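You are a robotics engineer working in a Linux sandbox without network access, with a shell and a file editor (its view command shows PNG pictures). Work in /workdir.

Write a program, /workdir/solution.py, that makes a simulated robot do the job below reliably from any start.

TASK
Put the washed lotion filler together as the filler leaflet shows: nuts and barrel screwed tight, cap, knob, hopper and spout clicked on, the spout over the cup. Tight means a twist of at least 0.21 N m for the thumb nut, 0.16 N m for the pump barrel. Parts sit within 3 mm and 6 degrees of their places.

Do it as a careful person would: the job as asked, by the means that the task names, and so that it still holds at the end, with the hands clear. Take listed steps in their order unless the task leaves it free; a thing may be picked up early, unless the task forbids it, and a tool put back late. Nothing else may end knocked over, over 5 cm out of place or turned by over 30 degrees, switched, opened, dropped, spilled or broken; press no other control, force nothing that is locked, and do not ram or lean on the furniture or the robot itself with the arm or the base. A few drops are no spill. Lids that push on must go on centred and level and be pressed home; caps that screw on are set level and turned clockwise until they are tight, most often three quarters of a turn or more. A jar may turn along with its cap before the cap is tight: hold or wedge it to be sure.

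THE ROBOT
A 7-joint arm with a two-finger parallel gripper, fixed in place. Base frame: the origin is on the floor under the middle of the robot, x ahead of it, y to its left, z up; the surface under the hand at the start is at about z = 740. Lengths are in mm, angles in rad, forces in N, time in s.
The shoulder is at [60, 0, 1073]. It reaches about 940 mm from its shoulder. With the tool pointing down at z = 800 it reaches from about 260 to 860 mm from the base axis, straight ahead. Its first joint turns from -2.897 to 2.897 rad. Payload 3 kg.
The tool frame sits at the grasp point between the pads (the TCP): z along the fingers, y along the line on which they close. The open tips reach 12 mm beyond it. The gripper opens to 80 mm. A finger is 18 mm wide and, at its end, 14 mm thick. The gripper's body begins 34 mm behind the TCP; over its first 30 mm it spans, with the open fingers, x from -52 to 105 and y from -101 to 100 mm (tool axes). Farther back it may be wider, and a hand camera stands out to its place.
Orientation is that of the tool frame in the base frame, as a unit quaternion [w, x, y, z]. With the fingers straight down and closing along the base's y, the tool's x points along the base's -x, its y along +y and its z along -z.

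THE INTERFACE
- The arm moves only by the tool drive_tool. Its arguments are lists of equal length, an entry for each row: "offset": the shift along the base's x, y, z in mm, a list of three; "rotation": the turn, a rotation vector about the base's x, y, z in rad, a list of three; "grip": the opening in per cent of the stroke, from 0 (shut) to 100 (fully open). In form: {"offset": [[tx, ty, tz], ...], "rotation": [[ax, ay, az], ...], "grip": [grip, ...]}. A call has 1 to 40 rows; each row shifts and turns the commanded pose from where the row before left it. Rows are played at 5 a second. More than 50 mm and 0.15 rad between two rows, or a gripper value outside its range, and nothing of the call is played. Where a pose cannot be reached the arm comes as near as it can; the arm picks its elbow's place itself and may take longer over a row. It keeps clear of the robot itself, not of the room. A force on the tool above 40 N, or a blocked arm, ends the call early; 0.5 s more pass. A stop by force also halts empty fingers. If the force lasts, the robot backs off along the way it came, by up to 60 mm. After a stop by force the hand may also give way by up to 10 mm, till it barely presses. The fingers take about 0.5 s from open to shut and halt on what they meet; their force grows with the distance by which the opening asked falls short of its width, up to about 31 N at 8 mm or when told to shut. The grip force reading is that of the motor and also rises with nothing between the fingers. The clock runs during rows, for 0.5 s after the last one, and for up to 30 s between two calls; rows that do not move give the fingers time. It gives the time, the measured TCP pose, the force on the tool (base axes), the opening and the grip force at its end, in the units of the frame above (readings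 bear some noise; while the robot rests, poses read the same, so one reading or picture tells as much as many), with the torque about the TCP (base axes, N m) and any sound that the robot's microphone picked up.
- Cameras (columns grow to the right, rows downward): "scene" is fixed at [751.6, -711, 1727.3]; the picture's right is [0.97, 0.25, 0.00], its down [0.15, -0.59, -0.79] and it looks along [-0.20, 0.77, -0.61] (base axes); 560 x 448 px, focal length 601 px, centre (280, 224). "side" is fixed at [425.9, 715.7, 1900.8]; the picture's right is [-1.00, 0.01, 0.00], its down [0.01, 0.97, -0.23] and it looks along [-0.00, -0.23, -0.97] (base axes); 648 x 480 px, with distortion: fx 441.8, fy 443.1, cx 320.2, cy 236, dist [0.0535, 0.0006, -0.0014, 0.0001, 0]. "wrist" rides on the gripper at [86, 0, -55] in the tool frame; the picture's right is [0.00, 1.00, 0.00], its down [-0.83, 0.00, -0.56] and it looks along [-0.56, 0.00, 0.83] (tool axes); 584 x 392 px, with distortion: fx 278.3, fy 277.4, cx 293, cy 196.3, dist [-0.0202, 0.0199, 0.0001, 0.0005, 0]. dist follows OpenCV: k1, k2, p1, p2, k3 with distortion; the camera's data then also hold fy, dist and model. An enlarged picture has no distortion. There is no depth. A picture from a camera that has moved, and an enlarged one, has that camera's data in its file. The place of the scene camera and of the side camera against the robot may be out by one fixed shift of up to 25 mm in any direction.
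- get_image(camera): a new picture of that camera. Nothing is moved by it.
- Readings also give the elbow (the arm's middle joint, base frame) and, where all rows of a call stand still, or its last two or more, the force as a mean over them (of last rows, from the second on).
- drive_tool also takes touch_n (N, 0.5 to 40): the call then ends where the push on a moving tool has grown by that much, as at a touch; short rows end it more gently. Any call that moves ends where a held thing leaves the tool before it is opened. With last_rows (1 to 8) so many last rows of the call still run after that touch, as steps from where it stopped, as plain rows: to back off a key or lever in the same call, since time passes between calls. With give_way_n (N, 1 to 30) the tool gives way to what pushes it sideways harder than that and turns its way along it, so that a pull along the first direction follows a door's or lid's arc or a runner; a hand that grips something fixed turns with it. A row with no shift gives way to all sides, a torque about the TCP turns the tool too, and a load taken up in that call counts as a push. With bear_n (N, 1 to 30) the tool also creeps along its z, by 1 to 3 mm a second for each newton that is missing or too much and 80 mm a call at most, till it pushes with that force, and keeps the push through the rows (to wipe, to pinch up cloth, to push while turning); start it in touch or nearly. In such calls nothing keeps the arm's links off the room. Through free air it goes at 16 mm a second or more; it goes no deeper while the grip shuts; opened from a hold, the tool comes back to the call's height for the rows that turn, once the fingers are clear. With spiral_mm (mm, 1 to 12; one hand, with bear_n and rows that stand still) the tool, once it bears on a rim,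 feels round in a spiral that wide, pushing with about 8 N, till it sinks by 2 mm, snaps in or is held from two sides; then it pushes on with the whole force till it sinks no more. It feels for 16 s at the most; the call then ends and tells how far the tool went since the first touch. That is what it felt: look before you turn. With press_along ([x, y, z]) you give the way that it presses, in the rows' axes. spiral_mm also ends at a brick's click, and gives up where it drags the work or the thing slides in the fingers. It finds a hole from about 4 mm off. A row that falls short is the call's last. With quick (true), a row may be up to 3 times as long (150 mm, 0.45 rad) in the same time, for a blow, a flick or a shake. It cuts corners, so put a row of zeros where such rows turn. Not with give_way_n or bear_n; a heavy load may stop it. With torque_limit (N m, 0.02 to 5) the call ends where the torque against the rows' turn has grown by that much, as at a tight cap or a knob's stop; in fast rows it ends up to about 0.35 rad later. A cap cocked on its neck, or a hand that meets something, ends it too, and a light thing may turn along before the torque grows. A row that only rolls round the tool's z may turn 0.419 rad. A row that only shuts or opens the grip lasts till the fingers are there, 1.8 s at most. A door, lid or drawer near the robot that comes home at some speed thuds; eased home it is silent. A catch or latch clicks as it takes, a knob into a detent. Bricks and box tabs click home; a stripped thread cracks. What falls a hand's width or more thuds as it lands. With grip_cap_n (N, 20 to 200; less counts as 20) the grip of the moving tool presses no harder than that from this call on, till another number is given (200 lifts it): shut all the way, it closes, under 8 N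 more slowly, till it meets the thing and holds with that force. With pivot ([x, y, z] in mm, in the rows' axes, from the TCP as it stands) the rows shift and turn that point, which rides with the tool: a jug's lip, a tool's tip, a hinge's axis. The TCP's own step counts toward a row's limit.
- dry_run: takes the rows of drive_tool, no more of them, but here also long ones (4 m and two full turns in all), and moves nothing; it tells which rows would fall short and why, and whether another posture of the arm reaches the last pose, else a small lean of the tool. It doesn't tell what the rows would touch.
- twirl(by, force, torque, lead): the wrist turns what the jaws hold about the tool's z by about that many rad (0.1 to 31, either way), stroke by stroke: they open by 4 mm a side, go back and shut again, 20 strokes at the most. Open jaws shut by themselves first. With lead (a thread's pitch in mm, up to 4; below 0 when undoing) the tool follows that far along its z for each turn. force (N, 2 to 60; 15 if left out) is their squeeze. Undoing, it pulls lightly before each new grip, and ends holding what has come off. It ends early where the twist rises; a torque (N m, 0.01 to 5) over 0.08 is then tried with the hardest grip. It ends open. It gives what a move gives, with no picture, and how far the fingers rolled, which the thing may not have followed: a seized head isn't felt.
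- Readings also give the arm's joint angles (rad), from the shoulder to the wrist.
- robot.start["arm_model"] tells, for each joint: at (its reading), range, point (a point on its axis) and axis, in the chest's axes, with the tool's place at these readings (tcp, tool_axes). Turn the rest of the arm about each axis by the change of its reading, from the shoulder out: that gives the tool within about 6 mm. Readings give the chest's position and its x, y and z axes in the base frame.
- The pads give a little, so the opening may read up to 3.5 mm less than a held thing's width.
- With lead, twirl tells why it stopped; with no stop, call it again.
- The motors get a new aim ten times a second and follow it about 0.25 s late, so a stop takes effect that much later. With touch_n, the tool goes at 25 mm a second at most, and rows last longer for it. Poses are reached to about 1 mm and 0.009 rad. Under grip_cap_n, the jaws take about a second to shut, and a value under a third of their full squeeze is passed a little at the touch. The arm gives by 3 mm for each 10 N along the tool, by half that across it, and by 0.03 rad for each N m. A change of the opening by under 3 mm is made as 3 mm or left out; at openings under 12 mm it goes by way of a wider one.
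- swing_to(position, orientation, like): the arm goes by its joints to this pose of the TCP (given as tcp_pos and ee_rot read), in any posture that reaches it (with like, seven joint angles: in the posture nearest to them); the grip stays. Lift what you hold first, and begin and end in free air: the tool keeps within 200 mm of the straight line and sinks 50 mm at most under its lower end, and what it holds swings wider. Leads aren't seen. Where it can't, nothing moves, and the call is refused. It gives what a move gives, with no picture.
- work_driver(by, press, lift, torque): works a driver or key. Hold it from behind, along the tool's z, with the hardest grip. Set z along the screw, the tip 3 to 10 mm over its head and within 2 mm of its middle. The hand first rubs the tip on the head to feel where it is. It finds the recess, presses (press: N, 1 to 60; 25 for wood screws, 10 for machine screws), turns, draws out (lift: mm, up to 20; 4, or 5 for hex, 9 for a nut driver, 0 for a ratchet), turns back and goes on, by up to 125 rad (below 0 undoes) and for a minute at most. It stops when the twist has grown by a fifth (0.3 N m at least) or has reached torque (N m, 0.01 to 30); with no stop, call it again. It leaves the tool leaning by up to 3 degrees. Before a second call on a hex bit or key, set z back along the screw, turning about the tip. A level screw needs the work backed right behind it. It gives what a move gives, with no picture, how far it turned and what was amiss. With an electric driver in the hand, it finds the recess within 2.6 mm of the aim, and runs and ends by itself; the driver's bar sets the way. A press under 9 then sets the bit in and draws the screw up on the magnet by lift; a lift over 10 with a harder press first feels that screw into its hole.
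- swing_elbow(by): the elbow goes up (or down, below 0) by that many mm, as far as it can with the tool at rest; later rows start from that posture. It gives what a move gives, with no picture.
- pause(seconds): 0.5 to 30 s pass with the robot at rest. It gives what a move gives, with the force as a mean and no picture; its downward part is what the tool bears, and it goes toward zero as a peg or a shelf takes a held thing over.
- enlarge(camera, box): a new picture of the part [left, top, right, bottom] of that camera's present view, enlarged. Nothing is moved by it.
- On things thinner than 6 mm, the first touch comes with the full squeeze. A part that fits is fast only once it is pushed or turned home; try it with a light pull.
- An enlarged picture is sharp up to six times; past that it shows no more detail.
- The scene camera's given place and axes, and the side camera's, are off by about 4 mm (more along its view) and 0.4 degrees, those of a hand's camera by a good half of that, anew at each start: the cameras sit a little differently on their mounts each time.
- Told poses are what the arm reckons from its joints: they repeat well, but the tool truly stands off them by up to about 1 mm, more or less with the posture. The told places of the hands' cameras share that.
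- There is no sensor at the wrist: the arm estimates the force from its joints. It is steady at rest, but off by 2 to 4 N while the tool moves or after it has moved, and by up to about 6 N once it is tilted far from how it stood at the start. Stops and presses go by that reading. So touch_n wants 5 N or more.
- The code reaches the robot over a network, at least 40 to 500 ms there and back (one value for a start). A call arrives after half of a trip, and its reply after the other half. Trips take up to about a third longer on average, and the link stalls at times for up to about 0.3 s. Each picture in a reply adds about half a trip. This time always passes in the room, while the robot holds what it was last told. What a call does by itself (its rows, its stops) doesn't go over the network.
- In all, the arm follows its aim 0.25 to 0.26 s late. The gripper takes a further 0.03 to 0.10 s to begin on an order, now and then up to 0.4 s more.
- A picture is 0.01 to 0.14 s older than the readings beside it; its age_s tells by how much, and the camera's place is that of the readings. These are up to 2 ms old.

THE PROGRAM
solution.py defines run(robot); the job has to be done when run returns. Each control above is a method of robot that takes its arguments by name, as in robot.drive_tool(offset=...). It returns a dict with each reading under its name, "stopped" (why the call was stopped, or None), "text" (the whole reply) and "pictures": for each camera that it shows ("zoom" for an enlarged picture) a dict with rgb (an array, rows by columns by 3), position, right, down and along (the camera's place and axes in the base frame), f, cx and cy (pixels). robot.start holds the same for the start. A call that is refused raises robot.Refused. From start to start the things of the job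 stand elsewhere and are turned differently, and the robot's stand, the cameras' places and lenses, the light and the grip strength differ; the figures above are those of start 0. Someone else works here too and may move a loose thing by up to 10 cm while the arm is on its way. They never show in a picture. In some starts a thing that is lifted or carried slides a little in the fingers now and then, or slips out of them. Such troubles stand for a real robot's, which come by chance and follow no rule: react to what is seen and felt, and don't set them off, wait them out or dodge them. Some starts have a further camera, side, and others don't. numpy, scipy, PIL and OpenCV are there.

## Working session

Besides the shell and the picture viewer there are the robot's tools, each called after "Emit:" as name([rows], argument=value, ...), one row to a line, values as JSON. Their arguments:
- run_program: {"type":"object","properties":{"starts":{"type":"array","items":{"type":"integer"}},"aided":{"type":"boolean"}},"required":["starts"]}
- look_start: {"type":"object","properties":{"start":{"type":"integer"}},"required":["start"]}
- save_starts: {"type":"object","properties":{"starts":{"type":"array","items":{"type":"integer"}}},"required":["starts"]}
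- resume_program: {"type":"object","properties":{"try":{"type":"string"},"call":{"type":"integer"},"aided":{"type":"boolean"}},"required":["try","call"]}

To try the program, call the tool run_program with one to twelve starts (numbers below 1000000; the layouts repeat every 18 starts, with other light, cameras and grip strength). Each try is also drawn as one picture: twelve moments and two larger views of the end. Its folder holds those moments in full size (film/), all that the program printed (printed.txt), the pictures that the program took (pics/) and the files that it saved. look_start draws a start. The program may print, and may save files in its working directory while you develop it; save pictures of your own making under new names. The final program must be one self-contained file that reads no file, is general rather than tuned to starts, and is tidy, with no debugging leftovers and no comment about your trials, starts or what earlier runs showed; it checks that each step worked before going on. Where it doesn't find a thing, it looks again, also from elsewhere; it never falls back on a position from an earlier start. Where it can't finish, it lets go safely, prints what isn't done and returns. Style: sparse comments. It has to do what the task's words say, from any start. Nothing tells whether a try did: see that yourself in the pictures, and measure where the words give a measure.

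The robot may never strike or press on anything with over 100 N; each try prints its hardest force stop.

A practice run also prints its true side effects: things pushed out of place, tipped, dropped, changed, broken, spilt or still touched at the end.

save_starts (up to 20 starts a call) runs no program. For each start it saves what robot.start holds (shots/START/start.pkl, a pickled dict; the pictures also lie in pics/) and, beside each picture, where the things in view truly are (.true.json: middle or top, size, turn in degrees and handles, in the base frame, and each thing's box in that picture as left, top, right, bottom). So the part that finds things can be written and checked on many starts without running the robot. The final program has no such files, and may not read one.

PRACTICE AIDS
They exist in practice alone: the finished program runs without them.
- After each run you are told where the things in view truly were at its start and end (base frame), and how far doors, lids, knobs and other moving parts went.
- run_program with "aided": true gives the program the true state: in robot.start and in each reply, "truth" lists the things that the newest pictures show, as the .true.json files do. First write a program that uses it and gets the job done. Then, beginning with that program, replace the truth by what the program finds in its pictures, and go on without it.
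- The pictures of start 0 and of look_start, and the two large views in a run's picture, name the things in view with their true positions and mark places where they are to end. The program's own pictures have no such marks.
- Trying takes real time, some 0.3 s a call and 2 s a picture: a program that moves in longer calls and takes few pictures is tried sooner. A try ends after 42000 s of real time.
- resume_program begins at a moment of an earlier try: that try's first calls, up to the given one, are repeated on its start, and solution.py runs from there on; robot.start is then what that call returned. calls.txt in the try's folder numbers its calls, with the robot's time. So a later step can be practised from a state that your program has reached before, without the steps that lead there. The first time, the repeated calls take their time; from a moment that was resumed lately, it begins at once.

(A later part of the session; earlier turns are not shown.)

```bash
cd /workdir && cat src/70_work.py
```

```text
# ---------------------------------------------------------------- handling

PARTS = ("base", "tray 1", "tray 2", "cover", "gasket", "block", "lid", "knob", "hopper", "barrel", "piston", "cap",
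         "valve 1", "valve 2", "nut 1", "nut 2", "spout", "collar", "cup")
AROUND = np.vstack([np.eye(3), -np.eye(3)])


class Worker:
    def __init__(self, robot):
        self.arm, self.scene = Arm(robot), Scene()
        self.planner = Planner(self.arm, self.scene)
        self.held = self.grasp = self.grip = self.origin = None

    @property
    def load(self):
        return (shape_of(self.held), self.grip) if self.held else None

    # ------------------------------------------------------------ moving

    def holding(self):
        if self.held and self.arm.opening < self.grasp.hold.width - 5:
            self.scene.last[self.held], self.held = self.arm.tool, None
        return bool(self.held)

    def check_grip(self):
        name = self.held
        if name and not self.holding():
            raise Failed(f"the {name} slipped out of the fingers")

    def move(self, path, speed=160.0, **options):
        stopped = len(path) and self.arm.follow(path, speed, **options)
        self.check_grip()
        if stopped:
            raise Failed(f"the arm stopped on its way: {stopped}")

    def travel(self, goal, opening=None):
        """Up, across and gently down. The fingers open or shut only on the way across."""
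        arm = self.arm
        opening = arm.asked if opening is None else opening
        self.planner.shunned.append(goal)
        up, over, down = self.planner.route(goal, max(opening, arm.opening), self.load)
        self.move(up, rest=0)
        arm.asked = opening
        self.move(over)
        self.move(down, 25.0, touch_n=15)
        shift, turn = arm.miss(goal)
        log('travel', goal[:3, 3], 'tops', over[[0, -1], 2, 3].round(), 'miss', np.linalg.norm([shift, turn], axis=1) * [1, 100], 'astray', round(arm.astray))  #dev
        if np.linalg.norm(shift) > 6 or np.linalg.norm(turn) > 0.05:
            raise Failed("the arm did not get where it was to go")
        self.planner.shunned.pop()

    def stand_clear(self):
        """Raise the empty hand well above the parts, and bring the elbow back up."""
        arm = self.arm
        azimuth = bearing(arm.tool[:3, 3])
        self.travel(pose(heading(azimuth) * 560 + EZ * (TABLE + 340), fingers_down(azimuth)))
        posture = arm.chain.solve(arm.tool[None])[0][0]
        if np.abs(posture - arm.joints).max() > 0.15:
            arm.call("swing_to", position=arm.reading["tcp_pos"], orientation=arm.reading["ee_rot"], like=posture.tolist())

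    # ------------------------------------------------------------ looking

    def picture(self, points, margin=8.0):
        view = self.arm.picture((points[:, None] + margin * AROUND).reshape(-1, 3))
        view.loads = [self.load] if self.held else []
        return view

    def station(self, azimuth):
        self.travel(pose(heading(azimuth) * 660 + EZ * (TABLE + 360), fingers_down(azimuth + np.pi / 2, -0.6)), 80)

    def calibrate(self):
        arm = self.arm
        for azimuth in (0.4, 0.0, 0.8):
            self.station(azimuth)
            views = []
            for opening in (80, 55, 30):
                arm.grip(opening)
                views.append(arm.picture(apply(arm.tool, pad_shape(opening + 16).edges[:, None, :3] + 8 * AROUND).reshape(-1, 3)))
            score = calibrate(arm.mount, views)
            log('calibrated', (inv(arm.told) @ arm.mount)[:3, 3], f'{score:.2f}')  #dev
            if score > 0.5:
                return
            arm.mount[:] = arm.told
        raise Failed("the camera does not see the finger pads")

    def survey(self, shift=0.0):
        """Look over the whole table from above and find every loose part that is not where it was."""
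        scene, views = self.scene, []
        azimuths = np.radians(np.linspace(-45, 100, 12) + shift)
        for azimuth in azimuths[::1 if bearing(self.arm.tool[:3, 3]) < azimuths.mean() else -1]:
            self.station(azimuth)
            views.append(self.arm.picture(box=np.tile(self.arm.lens.size, 2) * [0.175, 0.175, 0.825, 0.825]))
        if scene.built and scene.follow_base(views) < 0.5:
            apart = Scene()
            if not apart.find(["base"], views):
                scene.move_base(apart.places["base"])
        stray = []
        for name in PARTS:
            if name not in scene.places:
                stray.append(name)
            elif name not in (*scene.built, *FIXTURES) and not (name == "base" and scene.built):
                fit = scene.locate(name, scene.places[name], views)
                scene.places[name] = fit.T
                stray += [name] * int(fit.score < 0.65)
        missing = scene.find(stray, views)
        log('survey: stray', stray if len(stray) < 9 else len(stray), 'missing', missing, *[f'{n} {show(scene.places[n])}' for n in stray if n in scene.places and len(stray) < 9])  #dev
        return missing

    def sight(self, name, views):
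        """Fit a loose part again from close by."""
        old = self.scene.places[name]
        fit = self.scene.locate(name, old, views, sag=1.5)
        T = fit.T
        if SYMMETRY[kind_of(name)] > 2 and T[:3, 2] @ old[:3, 2] > 0:
            T = pose(T[:3, 3], rot(swing(old[:3, 2], T[:3, 2])) @ old[:3, :3])
        log('  sight', name, show(T), 'moved', T[:3, 3] - old[:3, 3], f'score {fit.score:.2f} seen {fit.seen:.2f}'); record('fit', name, T, views)  #dev
        if judge(shape_of(name), T, views[-1:], self.scene.others(name, "rails")).score < 0.55:
            raise Failed(f"the {name} is not where it was")
        self.scene.places[name] = T
        change = inv(old) @ T
        return np.linalg.norm(change[:3, 3]) < 8 and np.linalg.norm(rotvec(change[:3, :3])) < 0.2

    def weigh_up(self):
        """Measure how the held part sits in the fingers, where it may have slid."""
        shape = shape_of(self.held)
        view = self.picture(apply(self.arm.tool @ self.grip, shape.skin), 12)
        view.loads, tool = [], view.tool

        def fit_from(slide, tip, slack):
            T = shifted(turned(tool @ self.grip, tool[:3, 1] * tip, tool[:3, 3]), -EZ * slide)
            return fit_shape(shape, T, [view], slack, reach=(5, 3, 1.5, 0.8, 0.5), axes=tool[:3, :3], centre=tool[:3, 3])

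        roll = 0.05 if self.held in ("spout", "cover") else 0.01
        fit = fit_from(0, 0, (2, 1, 1, roll, 0.04, roll))
        if fit.score < 0.72:
            others = [fit_from(slide, tip, (3, 1, 3, 2 * roll, 0.1, 2 * roll)) for slide in (0, 4, 8, 13) for tip in (0, -0.12, 0.12, -0.3, 0.3)]
            fit = max([fit] + [other for other in others if other.score > fit.score + 0.03], key=lambda fit: fit.score)
        change = inv(tool) @ fit.T @ inv(self.grip)
        log('  in hand', self.held, change[:3, 3], rotvec(change[:3, :3]) * 100, f'score {fit.score:.2f} seen {fit.seen:.2f}'); record('hand', self.held, fit.T, [view])  #dev
        if fit.score < 0.45:
            raise Failed(f"the {self.held} does not sit in the fingers as it should")
        self.grip = inv(tool) @ fit.T

    def aim_at(self, site, spin):
        """Hold the part beside its seat so that the camera sees where it enters, and measure the target there."""
        arm, scene, target = self.arm, self.scene, site.target
        shape, T, wide = shape_of(target), scene.places[target], self.held in STRIPS
        entries = apply(site.at(scene, site.rise), [(x, 0, 0) for x in ((-STUD_X, STUD_X) if wide else (0,))])
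        radius = 14 if wide else min(shape_of(self.held).skin[:, 0].max(), 27) + 6
        tool = site.at(scene, site.rise) @ spin @ inv(self.grip)
        ways = [heading(bearing(tool[:3, 1]) + k * np.pi / 4) for k in range(8)]
        offsets = np.array([d + z * EZ for d in [0 * EX] + [r * way for r in (38, 72, 110) for way in ways] for z in (20, 50)])
        merit = self.planner.merits([shifted(tool, d) for d in offsets], arm.opening, rises=(30, 60, 90, 120), load=self.load, need=8)
        for k in np.flatnonzero(merit):
            view = arm.preview(shifted(tool, offsets[k]))
            view.loads = [self.load]
            trace = Trace(view, shape, T, scene.others(target, *FIXTURES))
            near = np.linalg.norm(apply(T, trace.points)[:, None] - entries, axis=2) < radius + 6
            merit[k] = merit[k] ** 0.3 * (np.sqrt(trace.weight @ near).sum() + 0.01) / (1 + np.linalg.norm(offsets[k]) / 300)
        if not merit.any():
            raise Failed(f"there is no room to look at the {target}")
        first = offsets[np.argmax(merit)]
        second = offsets[np.argmax(merit * np.minimum(np.linalg.norm(offsets - first, axis=1), 90))]
        views = []
        for offset in (first, second):
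            self.travel(shifted(tool, offset))
            views.append(self.picture(entries, radius + 12))

        def measure():
            slack, others = (2, 2, 1, 0, 0, 0.01 * wide), scene.others(target, *FIXTURES)
            return fit_shape(shape, scene.places[target], views, slack, others, hop=2.5)

        fit = measure()
        if fit.score < 0.75:
            scene.follow_base(views)
            fit = measure()
        log('  target', target, first.round(), second.round(), 'moved', fit.T[:3, 3] - T[:3, 3], f'yaw {np.degrees(bearing(fit.T[:3, 0])):.2f} score {fit.score:.2f} seen {fit.seen:.2f}'); record('fit', target, fit.T, views)  #dev
        if fit.score < 0.58:
            raise Failed(f"the {target} is not where it was")
        scene.places[target] = fit.T

    # ------------------------------------------------------------ taking and leaving

    def take(self, name, grasp):
        """Grip a loose part; tells False if it lies so differently that the hold has to be chosen anew."""
        arm, scene, hold = self.arm, self.scene, grasp.hold
        views = []
        for back in (75, 34):
            near = backed(scene.places[name] @ grasp.spin @ hold.T, back)
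            self.move([near], 25.0, touch_n=12) if views else self.travel(near, grasp.opening)
            views.append(self.picture(scene.cloud([name])))
            if not self.sight(name, views):
                self.move([backed(arm.aim, 75 - back)])
                return False
        T = scene.places[name] @ grasp.spin
        tool = T @ hold.T
        way = tool[:3, 2]
        arm.trim(backed(tool, 28), way, tool[:3, 1] if name in STRIPS else way)
        left = np.clip(arm.miss(tool)[0] @ way, 24, 32)
        touched = arm.lower(np.clip(28, left - 1, left + 0.5), 10, way)
        if np.linalg.norm(arm.miss(tool)[0]) > (3 if touched else 4.5):
            self.planner.shunned.append(tool)
            arm.unload()
            self.move([backed(tool, 75)], 60.0)
            raise Failed(f"the fingers met something beside the {name}")
        arm.grip(0)
        off = apply(inv(arm.tool), tool[:3, 3])
        log('  gripped', name, arm.opening, arm.reading['grasp_force'], 'off', off, arm.force)  #dev
        if not -4.5 < arm.opening - hold.width < 2:
            gripped = arm.opening
            arm.grip(grasp.opening)
            self.move([backed(tool, 75)], 60.0)
            raise Failed(f"the fingers shut to {gripped:.0f} mm on the {name}")
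        self.held, self.grasp, self.grip = name, grasp, shifted(inv(hold.T), off * [1, 0, 1])
        self.origin = scene.places.pop(name) @ grasp.spin, grasp
        return True

    def let_go(self):
        arm = self.arm
        arm.unload()
        self.scene.places[self.held] = arm.tool @ self.grip
        self.held = None
        arm.grip(self.grasp.opening)
        self.move([backed(arm.aim, 75)], 60.0)

    def put_back(self):
        """Put the held part down by feel, the same side up as it was taken: at a free spot, or else where it was."""
        place, self.grasp = self.origin
        tool, skin = place @ inv(self.grip), apply(place, shape_of(self.held).skin)
        foot = np.r_[skin[:, :2].mean(axis=0), skin[:, 2].min()]
        spots = self.scene.free_spots(self.held, np.linalg.norm((skin - foot)[:, :2], axis=1).max() + 8)
        tools = [shifted(turned(tool, EZ * k * np.pi / 6, foot), spot - foot + EZ * 10) for spot in spots for k in range(12)]
        merit = self.planner.merits(tools, self.grasp.opening, rises=(40,), backs=(35, 75), load=self.load, need=6)
        tool = tools[int(np.argmax(merit))] if merit.any() else tool
        self.travel(shifted(tool, EZ * 35))
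        self.arm.trim(shifted(tool, EZ * 25))
        self.put_down_here()

    def put_down_here(self):
        self.arm.lower(apply(self.arm.tool @ self.grip, shape_of(self.held).skin)[:, 2].min() - TABLE + 3, 7, step=2.5)
        self.let_go()

    def sink(self, site, spin):
        """Lower the held part into a site by feel; tells whether it got there."""
        arm = self.arm

        def gap():
            self.check_grip()
            return (arm.tool @ self.grip)[2, 3] - site.at(self.scene, site.rest)[2, 3]

        tool = site.at(self.scene, site.rise + 4) @ spin @ inv(self.grip)
        arm.trim(tool, idle=unit(tool[:3, 1] * [1, 1, 0]) if self.held in STRIPS else EZ)
        for attempt, touch in enumerate((7, 12, 12)):
            if attempt == 2 and site.target:
                arm.rows([], rest=3, bear_n=9, spiral_mm=3)
                arm.aim = arm.tool
            if not arm.lower(gap() - 4 * (not site.fall), touch) and not site.fall:
                arm.lower(gap() + 3, touch, step=1.5)
            log(f'  sink gap {gap():.2f}', 'off', (arm.tool @ self.grip)[:2, 3] - site.at(self.scene)[:2, 3], arm.force)  #dev
            if gap() < 1.6:
                return True
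        arm.unload()
        self.move([shifted(arm.aim, EZ * (site.rise - site.rest - gap() + 15))], 40.0)
        return False

    def set_down(self, site, grasp):
        """Bring the held part to rest in a site, still in the fingers."""
        for _ in range(3):
            if site.target:
                self.aim_at(site, grasp.spin)
            self.travel(site.at(self.scene, site.rise + 20) @ grasp.spin @ inv(self.grip))
            self.weigh_up()
            if self.sink(site, grasp.spin):
                self.grasp = grasp
                return
        raise Failed(f"the {self.held} does not go in")

    def drag_near(self, name):
        """Pull a strip that lies out of reach closer by its near end; tells whether that could be tried."""
        arm, T = self.arm, self.scene.places[name]
        end = -np.sign(T[:3, 0] @ T[:3, 3])
        options = [(hold, spin) for along in (60, -60, 85, -85, 100, -100) for hold in top_holds(name, along)
                   for spin in spins_of(name, T) if (spin @ hold.T)[0, 3] * end > 0]
        merit, opened = self.planner.rate([T @ spin @ hold.T for hold, spin in options], [hold.openings for hold, _ in options],
                                          [name], backs=(35, 75))
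        best = np.argmax(merit * [hold.merit for hold, _ in options])
        if not merit[best] or np.linalg.norm(T[:2, 3]) < 780:
            return False
        if self.take(name, Grasp(*options[best], opened[best])):
            self.move([shifted(arm.aim, EZ * 7)], 20.0)
            self.move([shifted(arm.aim, unit(T[:3, 0] * [1, 1, 0]) * end * 70)], 25.0, touch_n=14)
            arm.lower(10, 7, step=1.5)
            self.let_go()
        return True

    # ------------------------------------------------------------ fastening

    def press(self, most):
        """Push down bit by bit until a snap is heard or that force is reached."""
        arm = self.arm
        clicks = arm.clicks
        arm.rows([], rest=3)
        start, top, force = arm.force, arm.tool[2, 3], np.zeros(3)
        inward = -unit(arm.tool[:3, 3] * [1, 1, 0])
        for _ in range(24):
            if arm.clicks > clicks or force[2] > most or top - arm.tool[2, 3] > 4:
                break
            stopped = arm.rows([-1.2 * EZ + 0.28 * force * [1, 1, 0] + 0.36 * inward * (force[2] > 1.5)], rest=2)
            force = arm.force - start
            if stopped:
                break
        log(f'  pressed {top - arm.tool[2, 3]:.1f}', force, 'snap' * (arm.clicks > clicks))  #dev
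        arm.unload()

    def push_home(self, name, seat, height, opening):
        """Press a part down with the fingertips, if there is room for that."""
        arm, point = self.arm, apply(seat.at(self.scene), EZ * height)
        tools = [pose(point - R @ [9 * np.sign(lean), 0, 12], R) for lean in (0, -0.7, 0.7, -0.85, 0.85, -1, 1)
                 for R in (fingers_down(yaw, lean) for yaw in np.arange(24) * np.pi / 12)]
        own = apply(self.scene.places[name], shape_of(name).skin)
        own = own[own[:, 2] > point[2] + 8]
        tools = [shifted(tool, EZ * 4) for tool in tools if HAND_BOXES.distance(apply(inv(tool), own)) > 4
                 and finger_boxes(opening).distance(apply(inv(tool), own)) > 1]
        merit = self.planner.merits(tools, opening, [name], seat.target, rises=(8,), backs=(30, 60))
        if not merit.any():
            return
        tool = tools[int(np.argmax(merit))]
        self.travel(backed(tool, 60), opening)
        self.move([shifted(tool, EZ * 6)], 25.0, touch_n=12)
        arm.trim(shifted(tool, EZ * 2))
        clicks = arm.clicks
        arm.lower(10, 6, step=1.5)
        log(f'  tips touch {arm.tool[2, 3] - tool[2, 3] + 4:.1f}', tool[:3, 2])  #dev
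        if arm.clicks == clicks:
            self.press(32)
        arm.unload()
        self.move([shifted(arm.aim, EZ * 5), backed(shifted(arm.aim, EZ * 5), 60)], 60.0)
        if arm.clicks == clicks:
            self.planner.shunned.append(tool)

    def screw_tight(self, name, seat, pitch, torque):
        """Turn a part in strokes, within the widest sector in which the hand has room, until it is tight."""
        arm, hold = self.arm, holds(kind_of(name))[0]
        opening, bottom = hold.width + 16, seat.at(self.scene)[:3, 3]
        centre = np.r_[bottom[:2], self.scene.places[name][2, 3] + hold.T[2, 3]]
        yaws = bearing(bottom) - arm.chain.range[6].mean() - np.arange(-2.4, 2.41, 0.1)
        tools = [pose(centre, fingers_down(yaw)) for yaw in yaws]
        free = self.planner.merits(tools, opening + 4, [name], seat.target, rises=(bottom[2] - self.scene.places[name][2, 3],), backs=(40,)) > 0.25
        runs = [list(run) for good, run in itertools.groupby(range(len(yaws)), free.__getitem__) if good]
        sector = max(runs, key=len, default=[])
        if len(sector) < 7:
            raise Failed(f"there is no room to turn the {name}")
        spare = max(len(sector) - 19, 2) // 2
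        first, stroke = tools[sector[spare]], yaws[sector[spare]] - yaws[sector[-1 - spare]]
        log('  sector', len(sector), 'stroke', round(stroke, 2))  #dev
        self.travel(backed(first, 45), opening)
        arm.trim(backed(first, 28))
        if arm.lower(28, 10):
            raise Failed(f"the fingers met something beside the {name}")
        rolled = 0.0
        while rolled < 2 * np.pi * (seat.rest / pitch + 2.5):
            q0 = arm.joints[6]  #dev
            stopped = arm.call("twirl", by=stroke, force=15, torque=torque, lead=pitch)
            rolled += float(arm.reading.get("fingers rolled", 0.0))
            log(f'  twirl rolled {rolled:.1f} dq7 {arm.joints[6] - q0:.2f}', arm.tool[:3, 3] - centre, arm.reading.get('strokes'))  #dev
            if stopped:
                break
            arm.asked = opening
            down = min(rolled * pitch / (2 * np.pi), centre[2] - hold.T[2, 3] - bottom[2] + 0.5)
            self.move([shifted(first, -EZ * down)])
        arm.asked = opening
        self.move([backed(arm.tool, 75)], 60.0)
        if not stopped or "twist" not in stopped:
            raise Failed(f"the {name} did not come tight: {stopped}")
        self.scene.places[name] = seat.at(self.scene)
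```

```bash
cd /workdir && cat src/80_job.py && cat dev/build.py && tail -90 dev/drop.py
```

```text
# ---------------------------------------------------------------- the job

class Step:
    """A step of the leaflet. A thread is its pitch and the twist to reach; a push, the height and opening to press at."""

    def __init__(self, name, target, offset, rise, rest=0.0, fall=False, thread=None, push=None, click=False):
        self.name, self.thread, self.push, self.click = name, thread, push, click
        self.seat = Site(pose(offset), target, rise, rest, fall, press=bool(push) and not fall)


STEPS = [
    Step("block", "base", (0, ROW_Y, PLATE), 65),
    Step("valve 1", "block", (-PORT_X, 0, 12), 16),
    Step("valve 2", "block", (PORT_X, 0, 12), 16),
    Step("gasket", "base", (0, ROW_Y, 39), 37, 7, fall=True),
    Step("cover", "base", (0, ROW_Y, 43.1), 33),
    Step("nut 1", "base", (-STUD_X, ROW_Y, 53.4), 22, 7.2, thread=(1.25, 0.3)),
    Step("nut 2", "base", (STUD_X, ROW_Y, 53.4), 22, 7.2, thread=(1.25, 0.3)),
    Step("barrel", "cover", (0, 0, 10.4), 12.5, 6, thread=(3.0, 0.25)),
    Step("piston", "barrel", (0, 0, 11.6), 84),
    Step("cap", "piston", (0, 0, 71), 64, 16, fall=True, push=(18, 16), click=True),
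    Step("collar", "piston", (0, 0, 89), 46),
    Step("knob", "piston", (0, 0, 120.8), 14.5, 1.2, push=(27, 0), click=True),
    Step("cup", "base", (*RING, PLATE), 6),
    Step("spout", "cover", (PORT_X, 0, 10.4), 16.5, 1.3, push=(33, 12), click=True),
    Step("hopper", "cover", (-PORT_X, 0, 10.4), 12.5, 1.3, push=(110, 44), click=True),
    Step("lid", "hopper", (0, 0, 103), 7.5, push=(30, 0)),
]


class Job(Worker):
    clicks_due = 0

    def get_ready(self):
        self.calibrate()
        for shift in (0, 6, -6):
            missing = self.survey(shift)
            if not missing:
                return self.scene.furnish()
        raise Failed(f"not to be seen: {', '.join(missing)}")

    def carry(self, name, first, site, last):
        """Take a part to a site and leave it in the fingers there; tells False if it has to be planned anew."""
        if not self.take(name, first):
            return False
        self.move([shifted(self.arm.aim, EZ * 35)], 40.0)
        self.weigh_up()
        self.set_down(site, last)
        return True

    def make_room(self, name, sites):
        """Put aside one loose part that is in the hand's way at one of the sites; tells whether there was one."""
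        movable = [step.name for step in STEPS if step.name in self.scene.places and step.name not in self.scene.built]
        for site in sites:
            for other in self.planner.obstacles(name, site, [part for part in movable if part not in STRIPS]):
                merit, move = self.planner.next_move(other, None)
                if merit > 0.02:
                    if self.carry(other, *move):
                        self.let_go()
                    return True
        return False

    def bring(self, step):
        """Take the part to its seat, by way of other places where it needs a new hold."""
        name, arm = step.name, self.arm
        for _ in range(9):
            if arm.astray > 15:
                self.stand_clear()
            merit, move = self.planner.next_move(name, step.seat)
            if merit < 0.04 and self.make_room(name, [Site(self.scene.places[name]), step.seat]):
                continue
            if merit < 0.08 and name in STRIPS and self.drag_near(name):
                continue
            if not move:
                raise Failed(f"there is no hold on the {name}")
            if self.carry(name, *move):
                _, site, grasp = move
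                if site is not step.seat:
                    self.let_go()
                    continue
                if site.press and grasp.hold.can_press and (arm.clicks < self.clicks_due or not step.click):
                    self.press(27 if step.click else 12)
                return self.let_go()
        raise Failed(f"the {name} cannot be brought to its seat")

    def sits(self, step, height=0.0):
        """Whether the part is seen to sit at that height over its seat."""
        name, scene, shape = step.name, self.scene, shape_of(step.name)
        views = [self.picture(apply(step.seat.at(scene, height), shape.skin))]
        droop, most = (0.05, 0.12) if name == "spout" else (0.04, 0.022) if name in STRIPS else (0.01, 0.08)
        for doubtful in (False, True):
            if doubtful:
                scene.follow_base(views)
            seat = step.seat.at(scene, height)
            fit = fit_shape(shape, seat, views, (1, 1, 2, droop, droop, 0.03), scene.others(name, *FIXTURES), centre=seat[:3, 3])
            off = inv(seat) @ fit.T
            turn = rotvec(off[:3, :3])
            log('  confirm', name, off[:3, 3], np.degrees(turn), f'score {fit.score:.2f} seen {fit.seen:.2f}'); record('fit', name, fit.T, views); tell(kind_of(name))  #dev
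            miss = np.linalg.norm(off[:3, 3])
            if fit.score > 0.5 and miss < (3.5 if doubtful else 2.2) and np.linalg.norm(turn[:2]) < most and abs(turn[2]) < 0.065:
                scene.places[name] = pose([*fit.T[:2, 3], seat[2, 3]], seat[:3, :3])
                return True
        return False

    def click_home(self, step, pops):
        """Press the part until it clicks; after a pop, also the earlier ones that may have come loose."""
        for done in [step, step] + STEPS[:STEPS.index(step)][::-1]:
            if done.push and self.arm.clicks < self.clicks_due and (done is step or self.arm.pops > pops):
                self.push_home(done.name, done.seat, *done.push)

    def install(self, step):
        name, seat, scene, pops = step.name, step.seat, self.scene, self.arm.pops
        if name not in scene.built:
            self.bring(step)
            if not self.sits(step, seat.rest if step.thread else 0.0):
                raise Failed(f"the {name} does not sit in its place")
            scene.built.append(name)
        if step.thread:
            self.screw_tight(name, seat, *step.thread)
        elif self.arm.clicks < self.clicks_due:
            self.click_home(step, pops)
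        else:
            return
        if not self.sits(step) or (step.click and self.arm.clicks < self.clicks_due):
            if step.click:
                scene.built.remove(name)
            raise Failed(f"the {name} is not home")

    def recover(self):
        """Put down what is in the fingers, and look the table over again."""
        self.arm.unload()
        if self.holding():
            self.put_back()
        self.stand_clear()
        self.survey()

    def carry_out(self, step):
        self.clicks_due = self.arm.clicks + step.click
        for attempt in range(7):
            try:
                if attempt:
                    self.recover()
                if step.name not in self.scene.places:
                    raise Failed(f"the {step.name} is not to be seen")
                return self.install(step)
            except Failed as why:
                print(f"{step.name}: {why}")
                if ONCE: raise  #dev
        raise Failed(f"gave up on the {step.name}")

    def withdraw(self):
        """End with the fingers empty and clear of everything."""
        self.arm.unload()
        for action in (self.put_back, self.put_down_here):
            with contextlib.suppress(Failed):
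                if self.holding():
                    action()
        with contextlib.suppress(Failed):
            self.stand_clear()


def run(robot):
    job, left = Job(robot), list(STEPS)
    try:
        job.get_ready()
        while left:
            job.carry_out(left[0])
            left.pop(0)
    except Failed as why:
        print(f"Stopped: {why}. Not done: {', '.join(step.name for step in left)}.")
    job.withdraw()
"""python3 dev/build.py final | devfile [run=FOLDER step=NAME once=1 stop=NAME]"""
import sys,glob,pickle,base64,zlib,os,re
os.chdir('/workdir')
opt=dict(a.split('=',1) for a in sys.argv[2:])
src=[open(f).read() for f in sorted(glob.glob('src/*.py'))]
text='\n\n'.join(s.rstrip('\n')+'\n' for s in src)
if sys.argv[1]=='final':
    text=''.join(l for l in text.splitlines(True) if not l.rstrip().endswith('#dev'))
else:
    state=None
    if 'run' in opt:
        state=pickle.load(open(f'runs/{opt["run"]}/marks.pkl','rb'))[opt['step']]
        print('resume try',opt['run'],'call',pickle.loads(zlib.decompress(state))['call'])
    text+='\n\nSTATE=%r\n'%(base64.b64encode(state) if state else None)
    text+=open('dev/harness.py').read()+f'\nONCE={int(opt.get("once",0))}; STOP={opt.get("stop")!r}\n'+open(f'dev/{sys.argv[1]}.py').read()
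open('solution.py','w').write(text)
compile(text,'solution.py','exec'); print(len(text.splitlines()),'lines')
_init,_ready,_carry=Job.__init__,Job.get_ready,Job.carry_out
def ready(self):
    if STATE: restore(self,TAP.r)
    else: _ready(self)
def carry(self,step):
    names=[s.name for s in STEPS]
    if STATE and names.index(step.name)<names.index(STATE['step']): return
    mark(self,step.name)
    if step.name==STOP: raise Failed('dev stop')
    _carry(self,step)
Job.get_ready,Job.carry_out=ready,carry
_run=run
def run(robot):
    global TAP
    TAP=Tap(robot)
    try: _run(TAP)
    except Exception: log(traceback.format_exc()); raise
    finally: dump(); say('end',TAP.n,'calls',round(TAP.clock),'s, cpu',round(time.process_time()))

import random
DROPS={}; SINCE=[None,0.0]; JOB=[None]
def init(self,robot):
    _init(self,robot); JOB[0]=self
    rng=random.Random(repr(robot.start['tcp_pos'])+repr(robot.start['pictures']['wrist']['rgb'].sum())+SALT)
    DROPS.update({s.name:rng.uniform(1,32) for s in STEPS if rng.random()<SHARE.get(kind_of(s.name),SHARE['*'])}); log('drops',{k:round(v) for k,v in DROPS.items()})
Job.__init__=init
_rows=Arm.rows
def rows(self,shifts,turns=None,rest=0,**o):
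    job=JOB[0]; name=job.held if job else None
    if name!=SINCE[0]: SINCE[:]=name,TAP.clock
    n=len(np.reshape(shifts,(-1,3)))
    if name in DROPS and n>2 and not o.get('bear_n') and TAP.clock+0.2*n>SINCE[1]+DROPS[name]:
        k=int(np.clip((SINCE[1]+DROPS.pop(name)-TAP.clock)/0.2,0,min(n,40)-2)); m=min(k+3,n,40)
        sh=np.reshape(np.asarray(shifts,float),(-1,3))[:m]; tu=np.zeros_like(sh) if turns is None else np.asarray(turns,float)[:m]
        wide=min(job.grasp.hold.width+7,80)/0.8
        self.call('drive_tool',offset=sh.tolist()+[[0,0,0]]*3,rotation=tu.tolist()+[[0,0,0]]*3,grip=[0]*k+[wide]*(m-k+3),**o)
        self.call('drive_tool',offset=[[0,0,0]]*4,rotation=[[0,0,0]]*4,grip=[0]*4)
        self.aim=self.tool; log('!! DROP',name,'at',self.tool[:3,3].round(),'opening',self.opening)
        return 'the held thing left the tool'
    return _rows(self,shifts,turns,rest,**o)
Arm.rows=rows
_recover=Job.recover
def recover(self):
    _recover(self)
    if FAILS[-1]: tell(kind_of(FAILS[-1]))
FAILS=[None]
_carry2=Job.carry_out
def carry2(self,step): FAILS.append(step.name); return _carry2(self,step)
Job.carry_out,Job.recover=carry2,recover
SALT='a'; SHARE={'*':0.3}
```

```bash
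cd /workdir; ls runs | tail -50
```

```text
025_start0
026_start0
027_start0
028_start0
029_start18
029_start19
029_start20
029_start21
030_start20
031_start37
031_start39
031_start40
031_start43
031_start44
031_start45
031_start46
031_start47
031_start48
031_start49
031_start50
031_start52
032_start44
033_start44
034_start44
035_start37
036_start37
036_start39
036_start43
036_start44
036_start45
036_start50
036_start52
036_start55
036_start56
036_start59
036_start60
036_start64
037_start75
038_start108
038_start109
038_start110
038_start111
038_start112
038_start113
038_start114
038_start115
038_start116
038_start117
038_start120
038_start124
```

```bash
cd /workdir && cat dev/harness.py dev/job.py dev/diag.py dev/dv.py dev/brief.py
```

```text
import pickle,base64,zlib,sys,time,json,io,traceback
np.set_printoptions(precision=2,suppress=True,linewidth=200)
STATE=pickle.loads(zlib.decompress(base64.b64decode(STATE))) if STATE else None
NAMES={'filler base':'base','valve block':'block','check valve':'valve','port cover':'cover','thumb nut':'nut','pump barrel':'barrel','barrel cap':'cap','dose collar':'collar','plunger knob':'knob','drip cup':'cup','hopper lid':'lid'}
class Tap:
    def __init__(self,robot):
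        self.r=robot; self.n=STATE['call'] if STATE else 0; self.Refused=robot.Refused; self.start=dict(robot.start); self.clock=0; self.truth=robot.start.get('truth')
        if STATE:
            for k,v in STATE['start'].items(): self.start[k]=v
    def __getattr__(self,name):
        def f(**k):
            self.n+=1
            out=getattr(self.r,name)(**k)
            self.clock=out.get('clock',self.clock)
            if 'joint angles' in out: JOINTS.append((self.n,name,out['joint angles']))
            if out.get('truth'): self.truth=out['truth']
            st=out.get('stopped') or ''
            if st and 'as much as was asked' not in st or 'heard' in out or name=='drive_tool' and set(out)-set(SKIP)-PLAIN or 'bear_n' in k:
                log('   >',name,{a:b for a,b in k.items() if a not in('offset','rotation','grip')},'|',' '.join(l for l in out['text'].split('\n') if l.split(':')[0] not in SKIP)[:420])
            return out
        return f
SKIP=('clock','tcp_pos','ee_rot','joint angles','elbow','chest position','chest axes','grasp_force','truth',"joints allow a turn about the tool's z of",'stops so far','ft_torque')
PLAIN={'stopped','text','ft_force','mean force','ft_torque','opening','pictures'}
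LAG=False; VERBOSE=False; ONCE=False; TAP=None; MARKS={}; JOINTS=[]; FITS=[]; LOG=open('log.txt','w'); say=print
def log(*a): say(f'[{TAP.n} {TAP.clock:.0f}s]',*a,file=LOG,flush=True)
def print(*a): log('!!',*a); say(f'[{TAP.n}]',*a)
def show(T):
    return f'{T[:3,3]} z{T[:3,2]*100} yaw{np.degrees(bearing(T[:3,0])):.1f}'
def record(tag,name,T,views):
    FITS.append((tag,name,T.copy(),[(v.call,v.tool,v.mount.copy(),v.opening) for v in views]))
def mark(w,step):
    s=TAP.start; lens=s['pictures']['wrist']
    keep={k:s[k] for k in('arm_model','chest position','chest axes','tcp_pos')}
    keep['pictures']={'wrist':{**lens,'rgb':np.zeros(lens['rgb'].shape,np.uint8)}}
    plain=lambda o:{k:v for k,v in vars(o).items() if k not in('arm','scene','chain','robot','reading','planner','lens','hold','grasp','origin')}
    MARKS[step]=zlib.compress(pickle.dumps(dict(call=TAP.n,step=step,start=keep,worker=plain(w),scene=plain(w.scene),arm=plain(w.arm),joints=w.arm.joints,tool=w.arm.tool)))
    log('== mark',step,f'cpu {time.process_time():.0f}'); dump()
def dump():
    pickle.dump(JOINTS,open('joints.pkl','wb'))
    pickle.dump(MARKS,open('marks.pkl','wb')); pickle.dump(FITS,open('fits.pkl','wb'))
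def restore(w,robot):
    for k in('worker','scene','arm'): vars(w if k=='worker' else getattr(w,k)).update(STATE[k])
    w.arm.reading=robot.start
    if 'built' in STATE['worker']: w.scene.built=STATE['worker']['built']
    if 'tcp_pos' not in robot.start: w.arm.rows([],rest=1)
def tell(*names):
    for t in TAP.truth or []:
        n=NAMES.get(t['name'],t['name'])
        if n in names: log('   truth',n,t['centre'],t['foot_top_z'],'yaw',t['yaw'],'tilt',t['tilt'],{k:v for k,v in t.items() if k not in('name','centre','size','yaw','tilt','foot_top_z','box')} or '')
def keep_view(view,picture):
    view.call=TAP.n
    pickle.dump(dict(f=picture['f'],cx=picture['cx'],cy=picture['cy'],png=cv2.imencode('.jpg',view.rgb,[cv2.IMWRITE_JPEG_QUALITY,97,cv2.IMWRITE_JPEG_SAMPLING_FACTOR,cv2.IMWRITE_JPEG_SAMPLING_FACTOR_444])[1],tool=view.tool,mount=view.mount.copy(),opening=view.opening),open(f'v{TAP.n:04d}.pkl','wb'))
_init,_ready,_carry=Job.__init__,Job.get_ready,Job.carry_out
def ready(self):
    if STATE: restore(self,TAP.r)
    else: _ready(self)
def carry(self,step):
    names=[s.name for s in STEPS]
    if STATE and names.index(step.name)<names.index(STATE['step']): return
    mark(self,step.name)
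    if step.name==STOP: raise Failed('dev stop')
    _carry(self,step)
Job.get_ready,Job.carry_out=ready,carry
_run=run
def run(robot):
    global TAP
    TAP=Tap(robot)
    try: _run(TAP)
    except Exception: log(traceback.format_exc()); raise
    finally: dump(); say('end',TAP.n,'calls',round(TAP.clock),'s, cpu',round(time.process_time()))
__name__='x'; exec(open('/workdir/dev/plantest.py').read())
import zlib
def frommark(run,step):
    m=pickle.loads(zlib.decompress(pickle.load(open(f'/workdir/runs/{run}/marks.pkl','rb'))[step]))
    arm=FakeArm(); arm.chain=Chain(m['start']); arm.mount=m['arm']['mount']; sc=Scene(); vars(sc).update(m['scene']); sc.built=m['worker'].get('built',sc.built); arm.tool=m['tool']; arm.joints=m['joints']
    return arm,sc,Planner(arm,sc),[s for s in STEPS if s.name==step][0]
def upto(run,name):
    if run not in S: return frommark(run,name)
    arm,sc,pl=setup(run)
    for st in STEPS:
        if st.name==name: return arm,sc,pl,st
        sc.places[st.name]=st.seat.at(sc); sc.built.append(st.name)
def diag(run,name,where='here',top=8,flt=lambda h:True,put={}):
    arm,sc,pl,st=upto(run,name); sc.places.update(put); site=Site(sc.places[name],rise=15.) if where=='here' else st.seat if where=='seat' else where; T=site.at(sc,site.rest); rows=[]
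    clouds={n:sc.cloud([n]) for n in sc.places if n!=name}; clouds['fence']=sc.fence; allp=np.vstack(list(clouds.values()))
    for h in holds(kind_of(name)):
        if not flt(h): continue
        for s in spins_of(kind_of(name),T):
            t=T@s@h.T; e=ease(t)
            if not e: continue
            way=np.array([t,shifted(t,EZ*(site.rise-site.rest+20))]+[backed(t,d) for d in (25,50,75)]); q,r=arm.chain.solve(way); op=h.openings[-1][0]; fb=finger_boxes(round(op))
            hand=min((min(HAND_BOXES.distance(c,w) for w in way),n) for n,c in clouds.items()); fw=min((min(fb.distance(c,w) for w in way),n) for n,c in clouds.items())
            tips=apply(t,fb.corners); fl=3*(tips[:,2]-sc.floor(tips)).min(); low=apply(t,HAND_BOXES.corners)[:,2].min()-TRAY; ar=pl.arm_room(q,allp).min(); stretch=arm.chain.stretch(t)
            rows.append((min(hand[0]/3,low/3,ar/3,fw[0]/.8,fl/.8,r.min()*30+1,(723-stretch)/3,3)+e*.5,f'p{h.T[:3,3].round()} w{h.width:.0f} tz{t[:3,2]} ease {e:.2f} reach {r.min():.2f} st {stretch:.0f} arm {ar:.0f} low {low:.0f} hand ({hand[1]} {hand[0]:.0f}) fing ({fw[1]} {fw[0]:.1f}) floor {fl:.1f}'))
    print(run,name,where,show(T),len(rows))
    for r in sorted(rows,key=lambda r:-r[0])[:top]: print('   ',r[1])
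def lying(p,z): z=unit(z); return pose(p,np.c_[EZ,np.cross(z,EZ),z])
import sys,glob,pickle,json,os
sys.path.insert(0,'/workdir')
from mont import mont
for f in sorted(glob.glob('/workdir/src/*.py')): exec(compile(open(f).read(),f,'exec'))
np.set_printoptions(precision=2,suppress=True,linewidth=200)
def campose(p): return pose(p['position'],Rotation.from_matrix(np.array([p['right'],p['down'],p['along']]).T).as_matrix())
def load(run):
    d=pickle.load(open(f'/workdir/runs/{run}/data.pkl','rb')); s=d['start']
    told=inv(pose(s['tcp_pos'],Rotation.from_matrix(np.array(s['arm_model']['tool_axes']).T).as_matrix()))@campose(s['pictures']['wrist'])
    mount=told.copy(); V=[]
    for l in d['log']:
        v=View(l['pic'],campose(l['pic'])@inv(told),mount,l['opening']); v.tag=l['tag']; v.q=l['q']; V.append(v)
    return d,V,mount
def tpose(t):
    T=pose(t['centre'],rot(EZ*np.radians(t['yaw']))); T[2,3]=t['foot_top_z'][0]; return T
def draw(view,items,k=1.0,others=(),crop=True,fingers=True):
    im=cv2.resize(view.rgb,None,fx=k,fy=k,interpolation=cv2.INTER_CUBIC); P=[]
    for shape,T in items:
        t=Trace(view,shape,T,others,fingers)
        for p in (t.pixels+0.5)*k-0.5: cv2.circle(im,(int(p[0]*16),int(p[1]*16)),14,(255,0,255),-1,cv2.LINE_AA,4); P.append(p)
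    if crop and P:
        P=np.array(P); lo=np.maximum(P.min(0)-25,0).astype(int); hi=(P.max(0)+25).astype(int); im=im[lo[1]:hi[1],lo[0]:hi[0]]
    return np.ascontiguousarray(im)
def getview(run,call,tool=None,mount=None,opening=None):
    p=pickle.load(open(f'/workdir/runs/{run}/v{call:04d}.pkl','rb')); p['rgb']=cv2.imdecode(p['png'],1)
    v=View(p,p['tool'],p['mount'] if mount is None else mount,p['opening']); v.call=call; return v
def log(*a): pass
def record(*a): pass
def show(T): return f'{T[:3,3]} z{T[:3,2]*100} yaw{np.degrees(bearing(T[:3,0])):.1f}'
def fits(run): return pickle.load(open(f'/workdir/runs/{run}/fits.pkl','rb'))
def sheet(run,calls,out='/tmp/f.png',cols=3,k=1.0):
    F=fits(run); ims=[];lab=[]
    for c in calls:
        its=[f for f in F if any(v[0]==c for v in f[3])]
        if not its: print('no fit at',c); continue
        v=getview(run,*[v for v in its[-1][3] if v[0]==c][0]); last={f[1]:f[2] for f in its}
        ims.append(draw(v,[(shape_of(n),T) for n,T in last.items()],k,crop=False)); lab.append(f'{c} '+' '.join(last))
    mont(ims,out,cols,1.0,lab)
def load2(run):
    d=pickle.load(open(f'/workdir/runs/{run}/data.pkl','rb')); mount=d['told'].copy()
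    return d,{k:[getview(run,c,mount=mount) for c in v] for k,v in d['tags'].items()},mount
RUNS=sorted(os.path.basename(os.path.dirname(f)) for f in glob.glob('/workdir/runs/02[2-4]_*/data.pkl'))
NAMES={'filler base':'base','valve block':'block','check valve':'valve','port cover':'cover','thumb nut':'nut','pump barrel':'barrel','barrel cap':'cap','dose collar':'collar','plunger knob':'knob','drip cup':'cup','hopper lid':'lid'}
VERBOSE=False
def drawq(view,shape,T,k=1.0,others=()):
    im=cv2.resize(view.rgb,None,fx=k,fy=k,interpolation=cv2.INTER_CUBIC); t=Trace(view,shape,T,others)
    width=max(0.45*t.scale,1.1); t.search(2*width); q=(np.exp(-0.5*(t.found/width)**2)*np.minimum(t.trust/0.55,1)).max(1)
    P=(t.pixels+0.5)*k-0.5
    for p,a in zip(P,q): cv2.circle(im,(int(p[0]*16),int(p[1]*16)),22,(255,0,0) if a<.35 else (255,255,0) if a<.7 else (0,255,0),-1,cv2.LINE_AA,4)
    lo=np.maximum(P.min(0)-25,0).astype(int); hi=(P.max(0)+25).astype(int)
    return np.ascontiguousarray(im[lo[1]:hi[1],lo[0]:hi[0]])
import sys,re,glob,os
num=lambda s:[float(x) for x in re.findall(r'-?\d+\.?\d*(?:e-?\d+)?',s)]
for pat in sys.argv[1:]:
  for d in sorted(glob.glob(f'/workdir/runs/{pat}*'),key=lambda d:int(d.split('start')[1])):
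    st=int(d.split('start')[1]); print('#####',os.path.basename(d),'layout',st%18); step=''; sinks=0; snaps=[]; last=''
    for l in open(d+'/log.txt'):
        l=re.sub(r' +',' ',l.rstrip()).replace('[ ','['); m=re.match(r'\[(\d+) (\d+)s\] ?(.*)',l)
        if not m: print('    ',l[:150]); continue
        n,t=m[1],m[3].strip(); out=None
        if t.startswith('== mark'): step=' '.join(t.split()[2:-2]); continue
        if t.startswith('!!') or t.startswith('SHORT') or t.startswith('doubtful'): out=t
        elif t.startswith('survey') and 'stray 19 missing []' not in t: out=t
        elif t.startswith('calibrated') and num(t)[-1]<0.8: out=t
        elif t.startswith('plan'):
            if ' seat ' not in t or float(t.split('merit ')[1][:4])<0.2: out=re.sub(r'array|\(|\)|z\[.*?\]','',t)
        elif t.startswith('>'):
            if 'passed its limit' in t: out='FORCE '+re.search(r'limit at \d+ N',t)[0]+' '+t[2:40]
            elif 'heard' in t and 'heard: snap' not in t: out='HEARD '+t.split('heard:')[1][:60]
            elif 'stopped' in t and not re.search('twist at the wrist rose|sank and bears|as much as was asked',t): out=t[2:14]+t[t.index('stopped'):]
        elif t.startswith('sink'):
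            if num(t)[0]>=1.6 or num(t)[0]<-2.2: out=t
        elif t.startswith('pressed'):
            v=num(t); snaps.append(f'{step}:{v[3]:.0f}'+('' if 'snap' in t else '(no)'))
        elif t.startswith('in hand'):
            v=num(t.split('[',1)[1])
            if max(map(abs,v[:3]))>1.8 or max(map(abs,v[3:6]))>4 or v[6]<0.7: out=t
        elif t.startswith('sight'):
            v=num(t.split('moved')[1])
            if max(map(abs,v[:3]))>4 or v[3]<0.68: out=t
        elif t.startswith('target'):
            v=num(t.split('moved')[1])
            if max(map(abs,v[:3]))>3 or v[4]<0.65: out=t
        elif t.startswith('confirm'):
            v=num(t.split('[',1)[1])
            if max(map(abs,v[:3]))>2 or abs(v[5])>1.5 or v[6]<0.65: out=t
        elif t.startswith('gripped'):
            v=num(t.split('off')[1])
            if max(map(abs,v[:3]))>2.7: out=t
        elif t.startswith('twirl'): last=t
        if t.startswith('confirm') and last: snaps.append(f'{step}:{num(last)[0]:.0f}rad'); last=''
        if out: print(f' {n} {step}:',out[:int(os.environ.get('W',170))])
    print('   ',' '.join(snaps),'|',open(d+'/printed.txt').read().strip().split('\n')[-1][:80])
```

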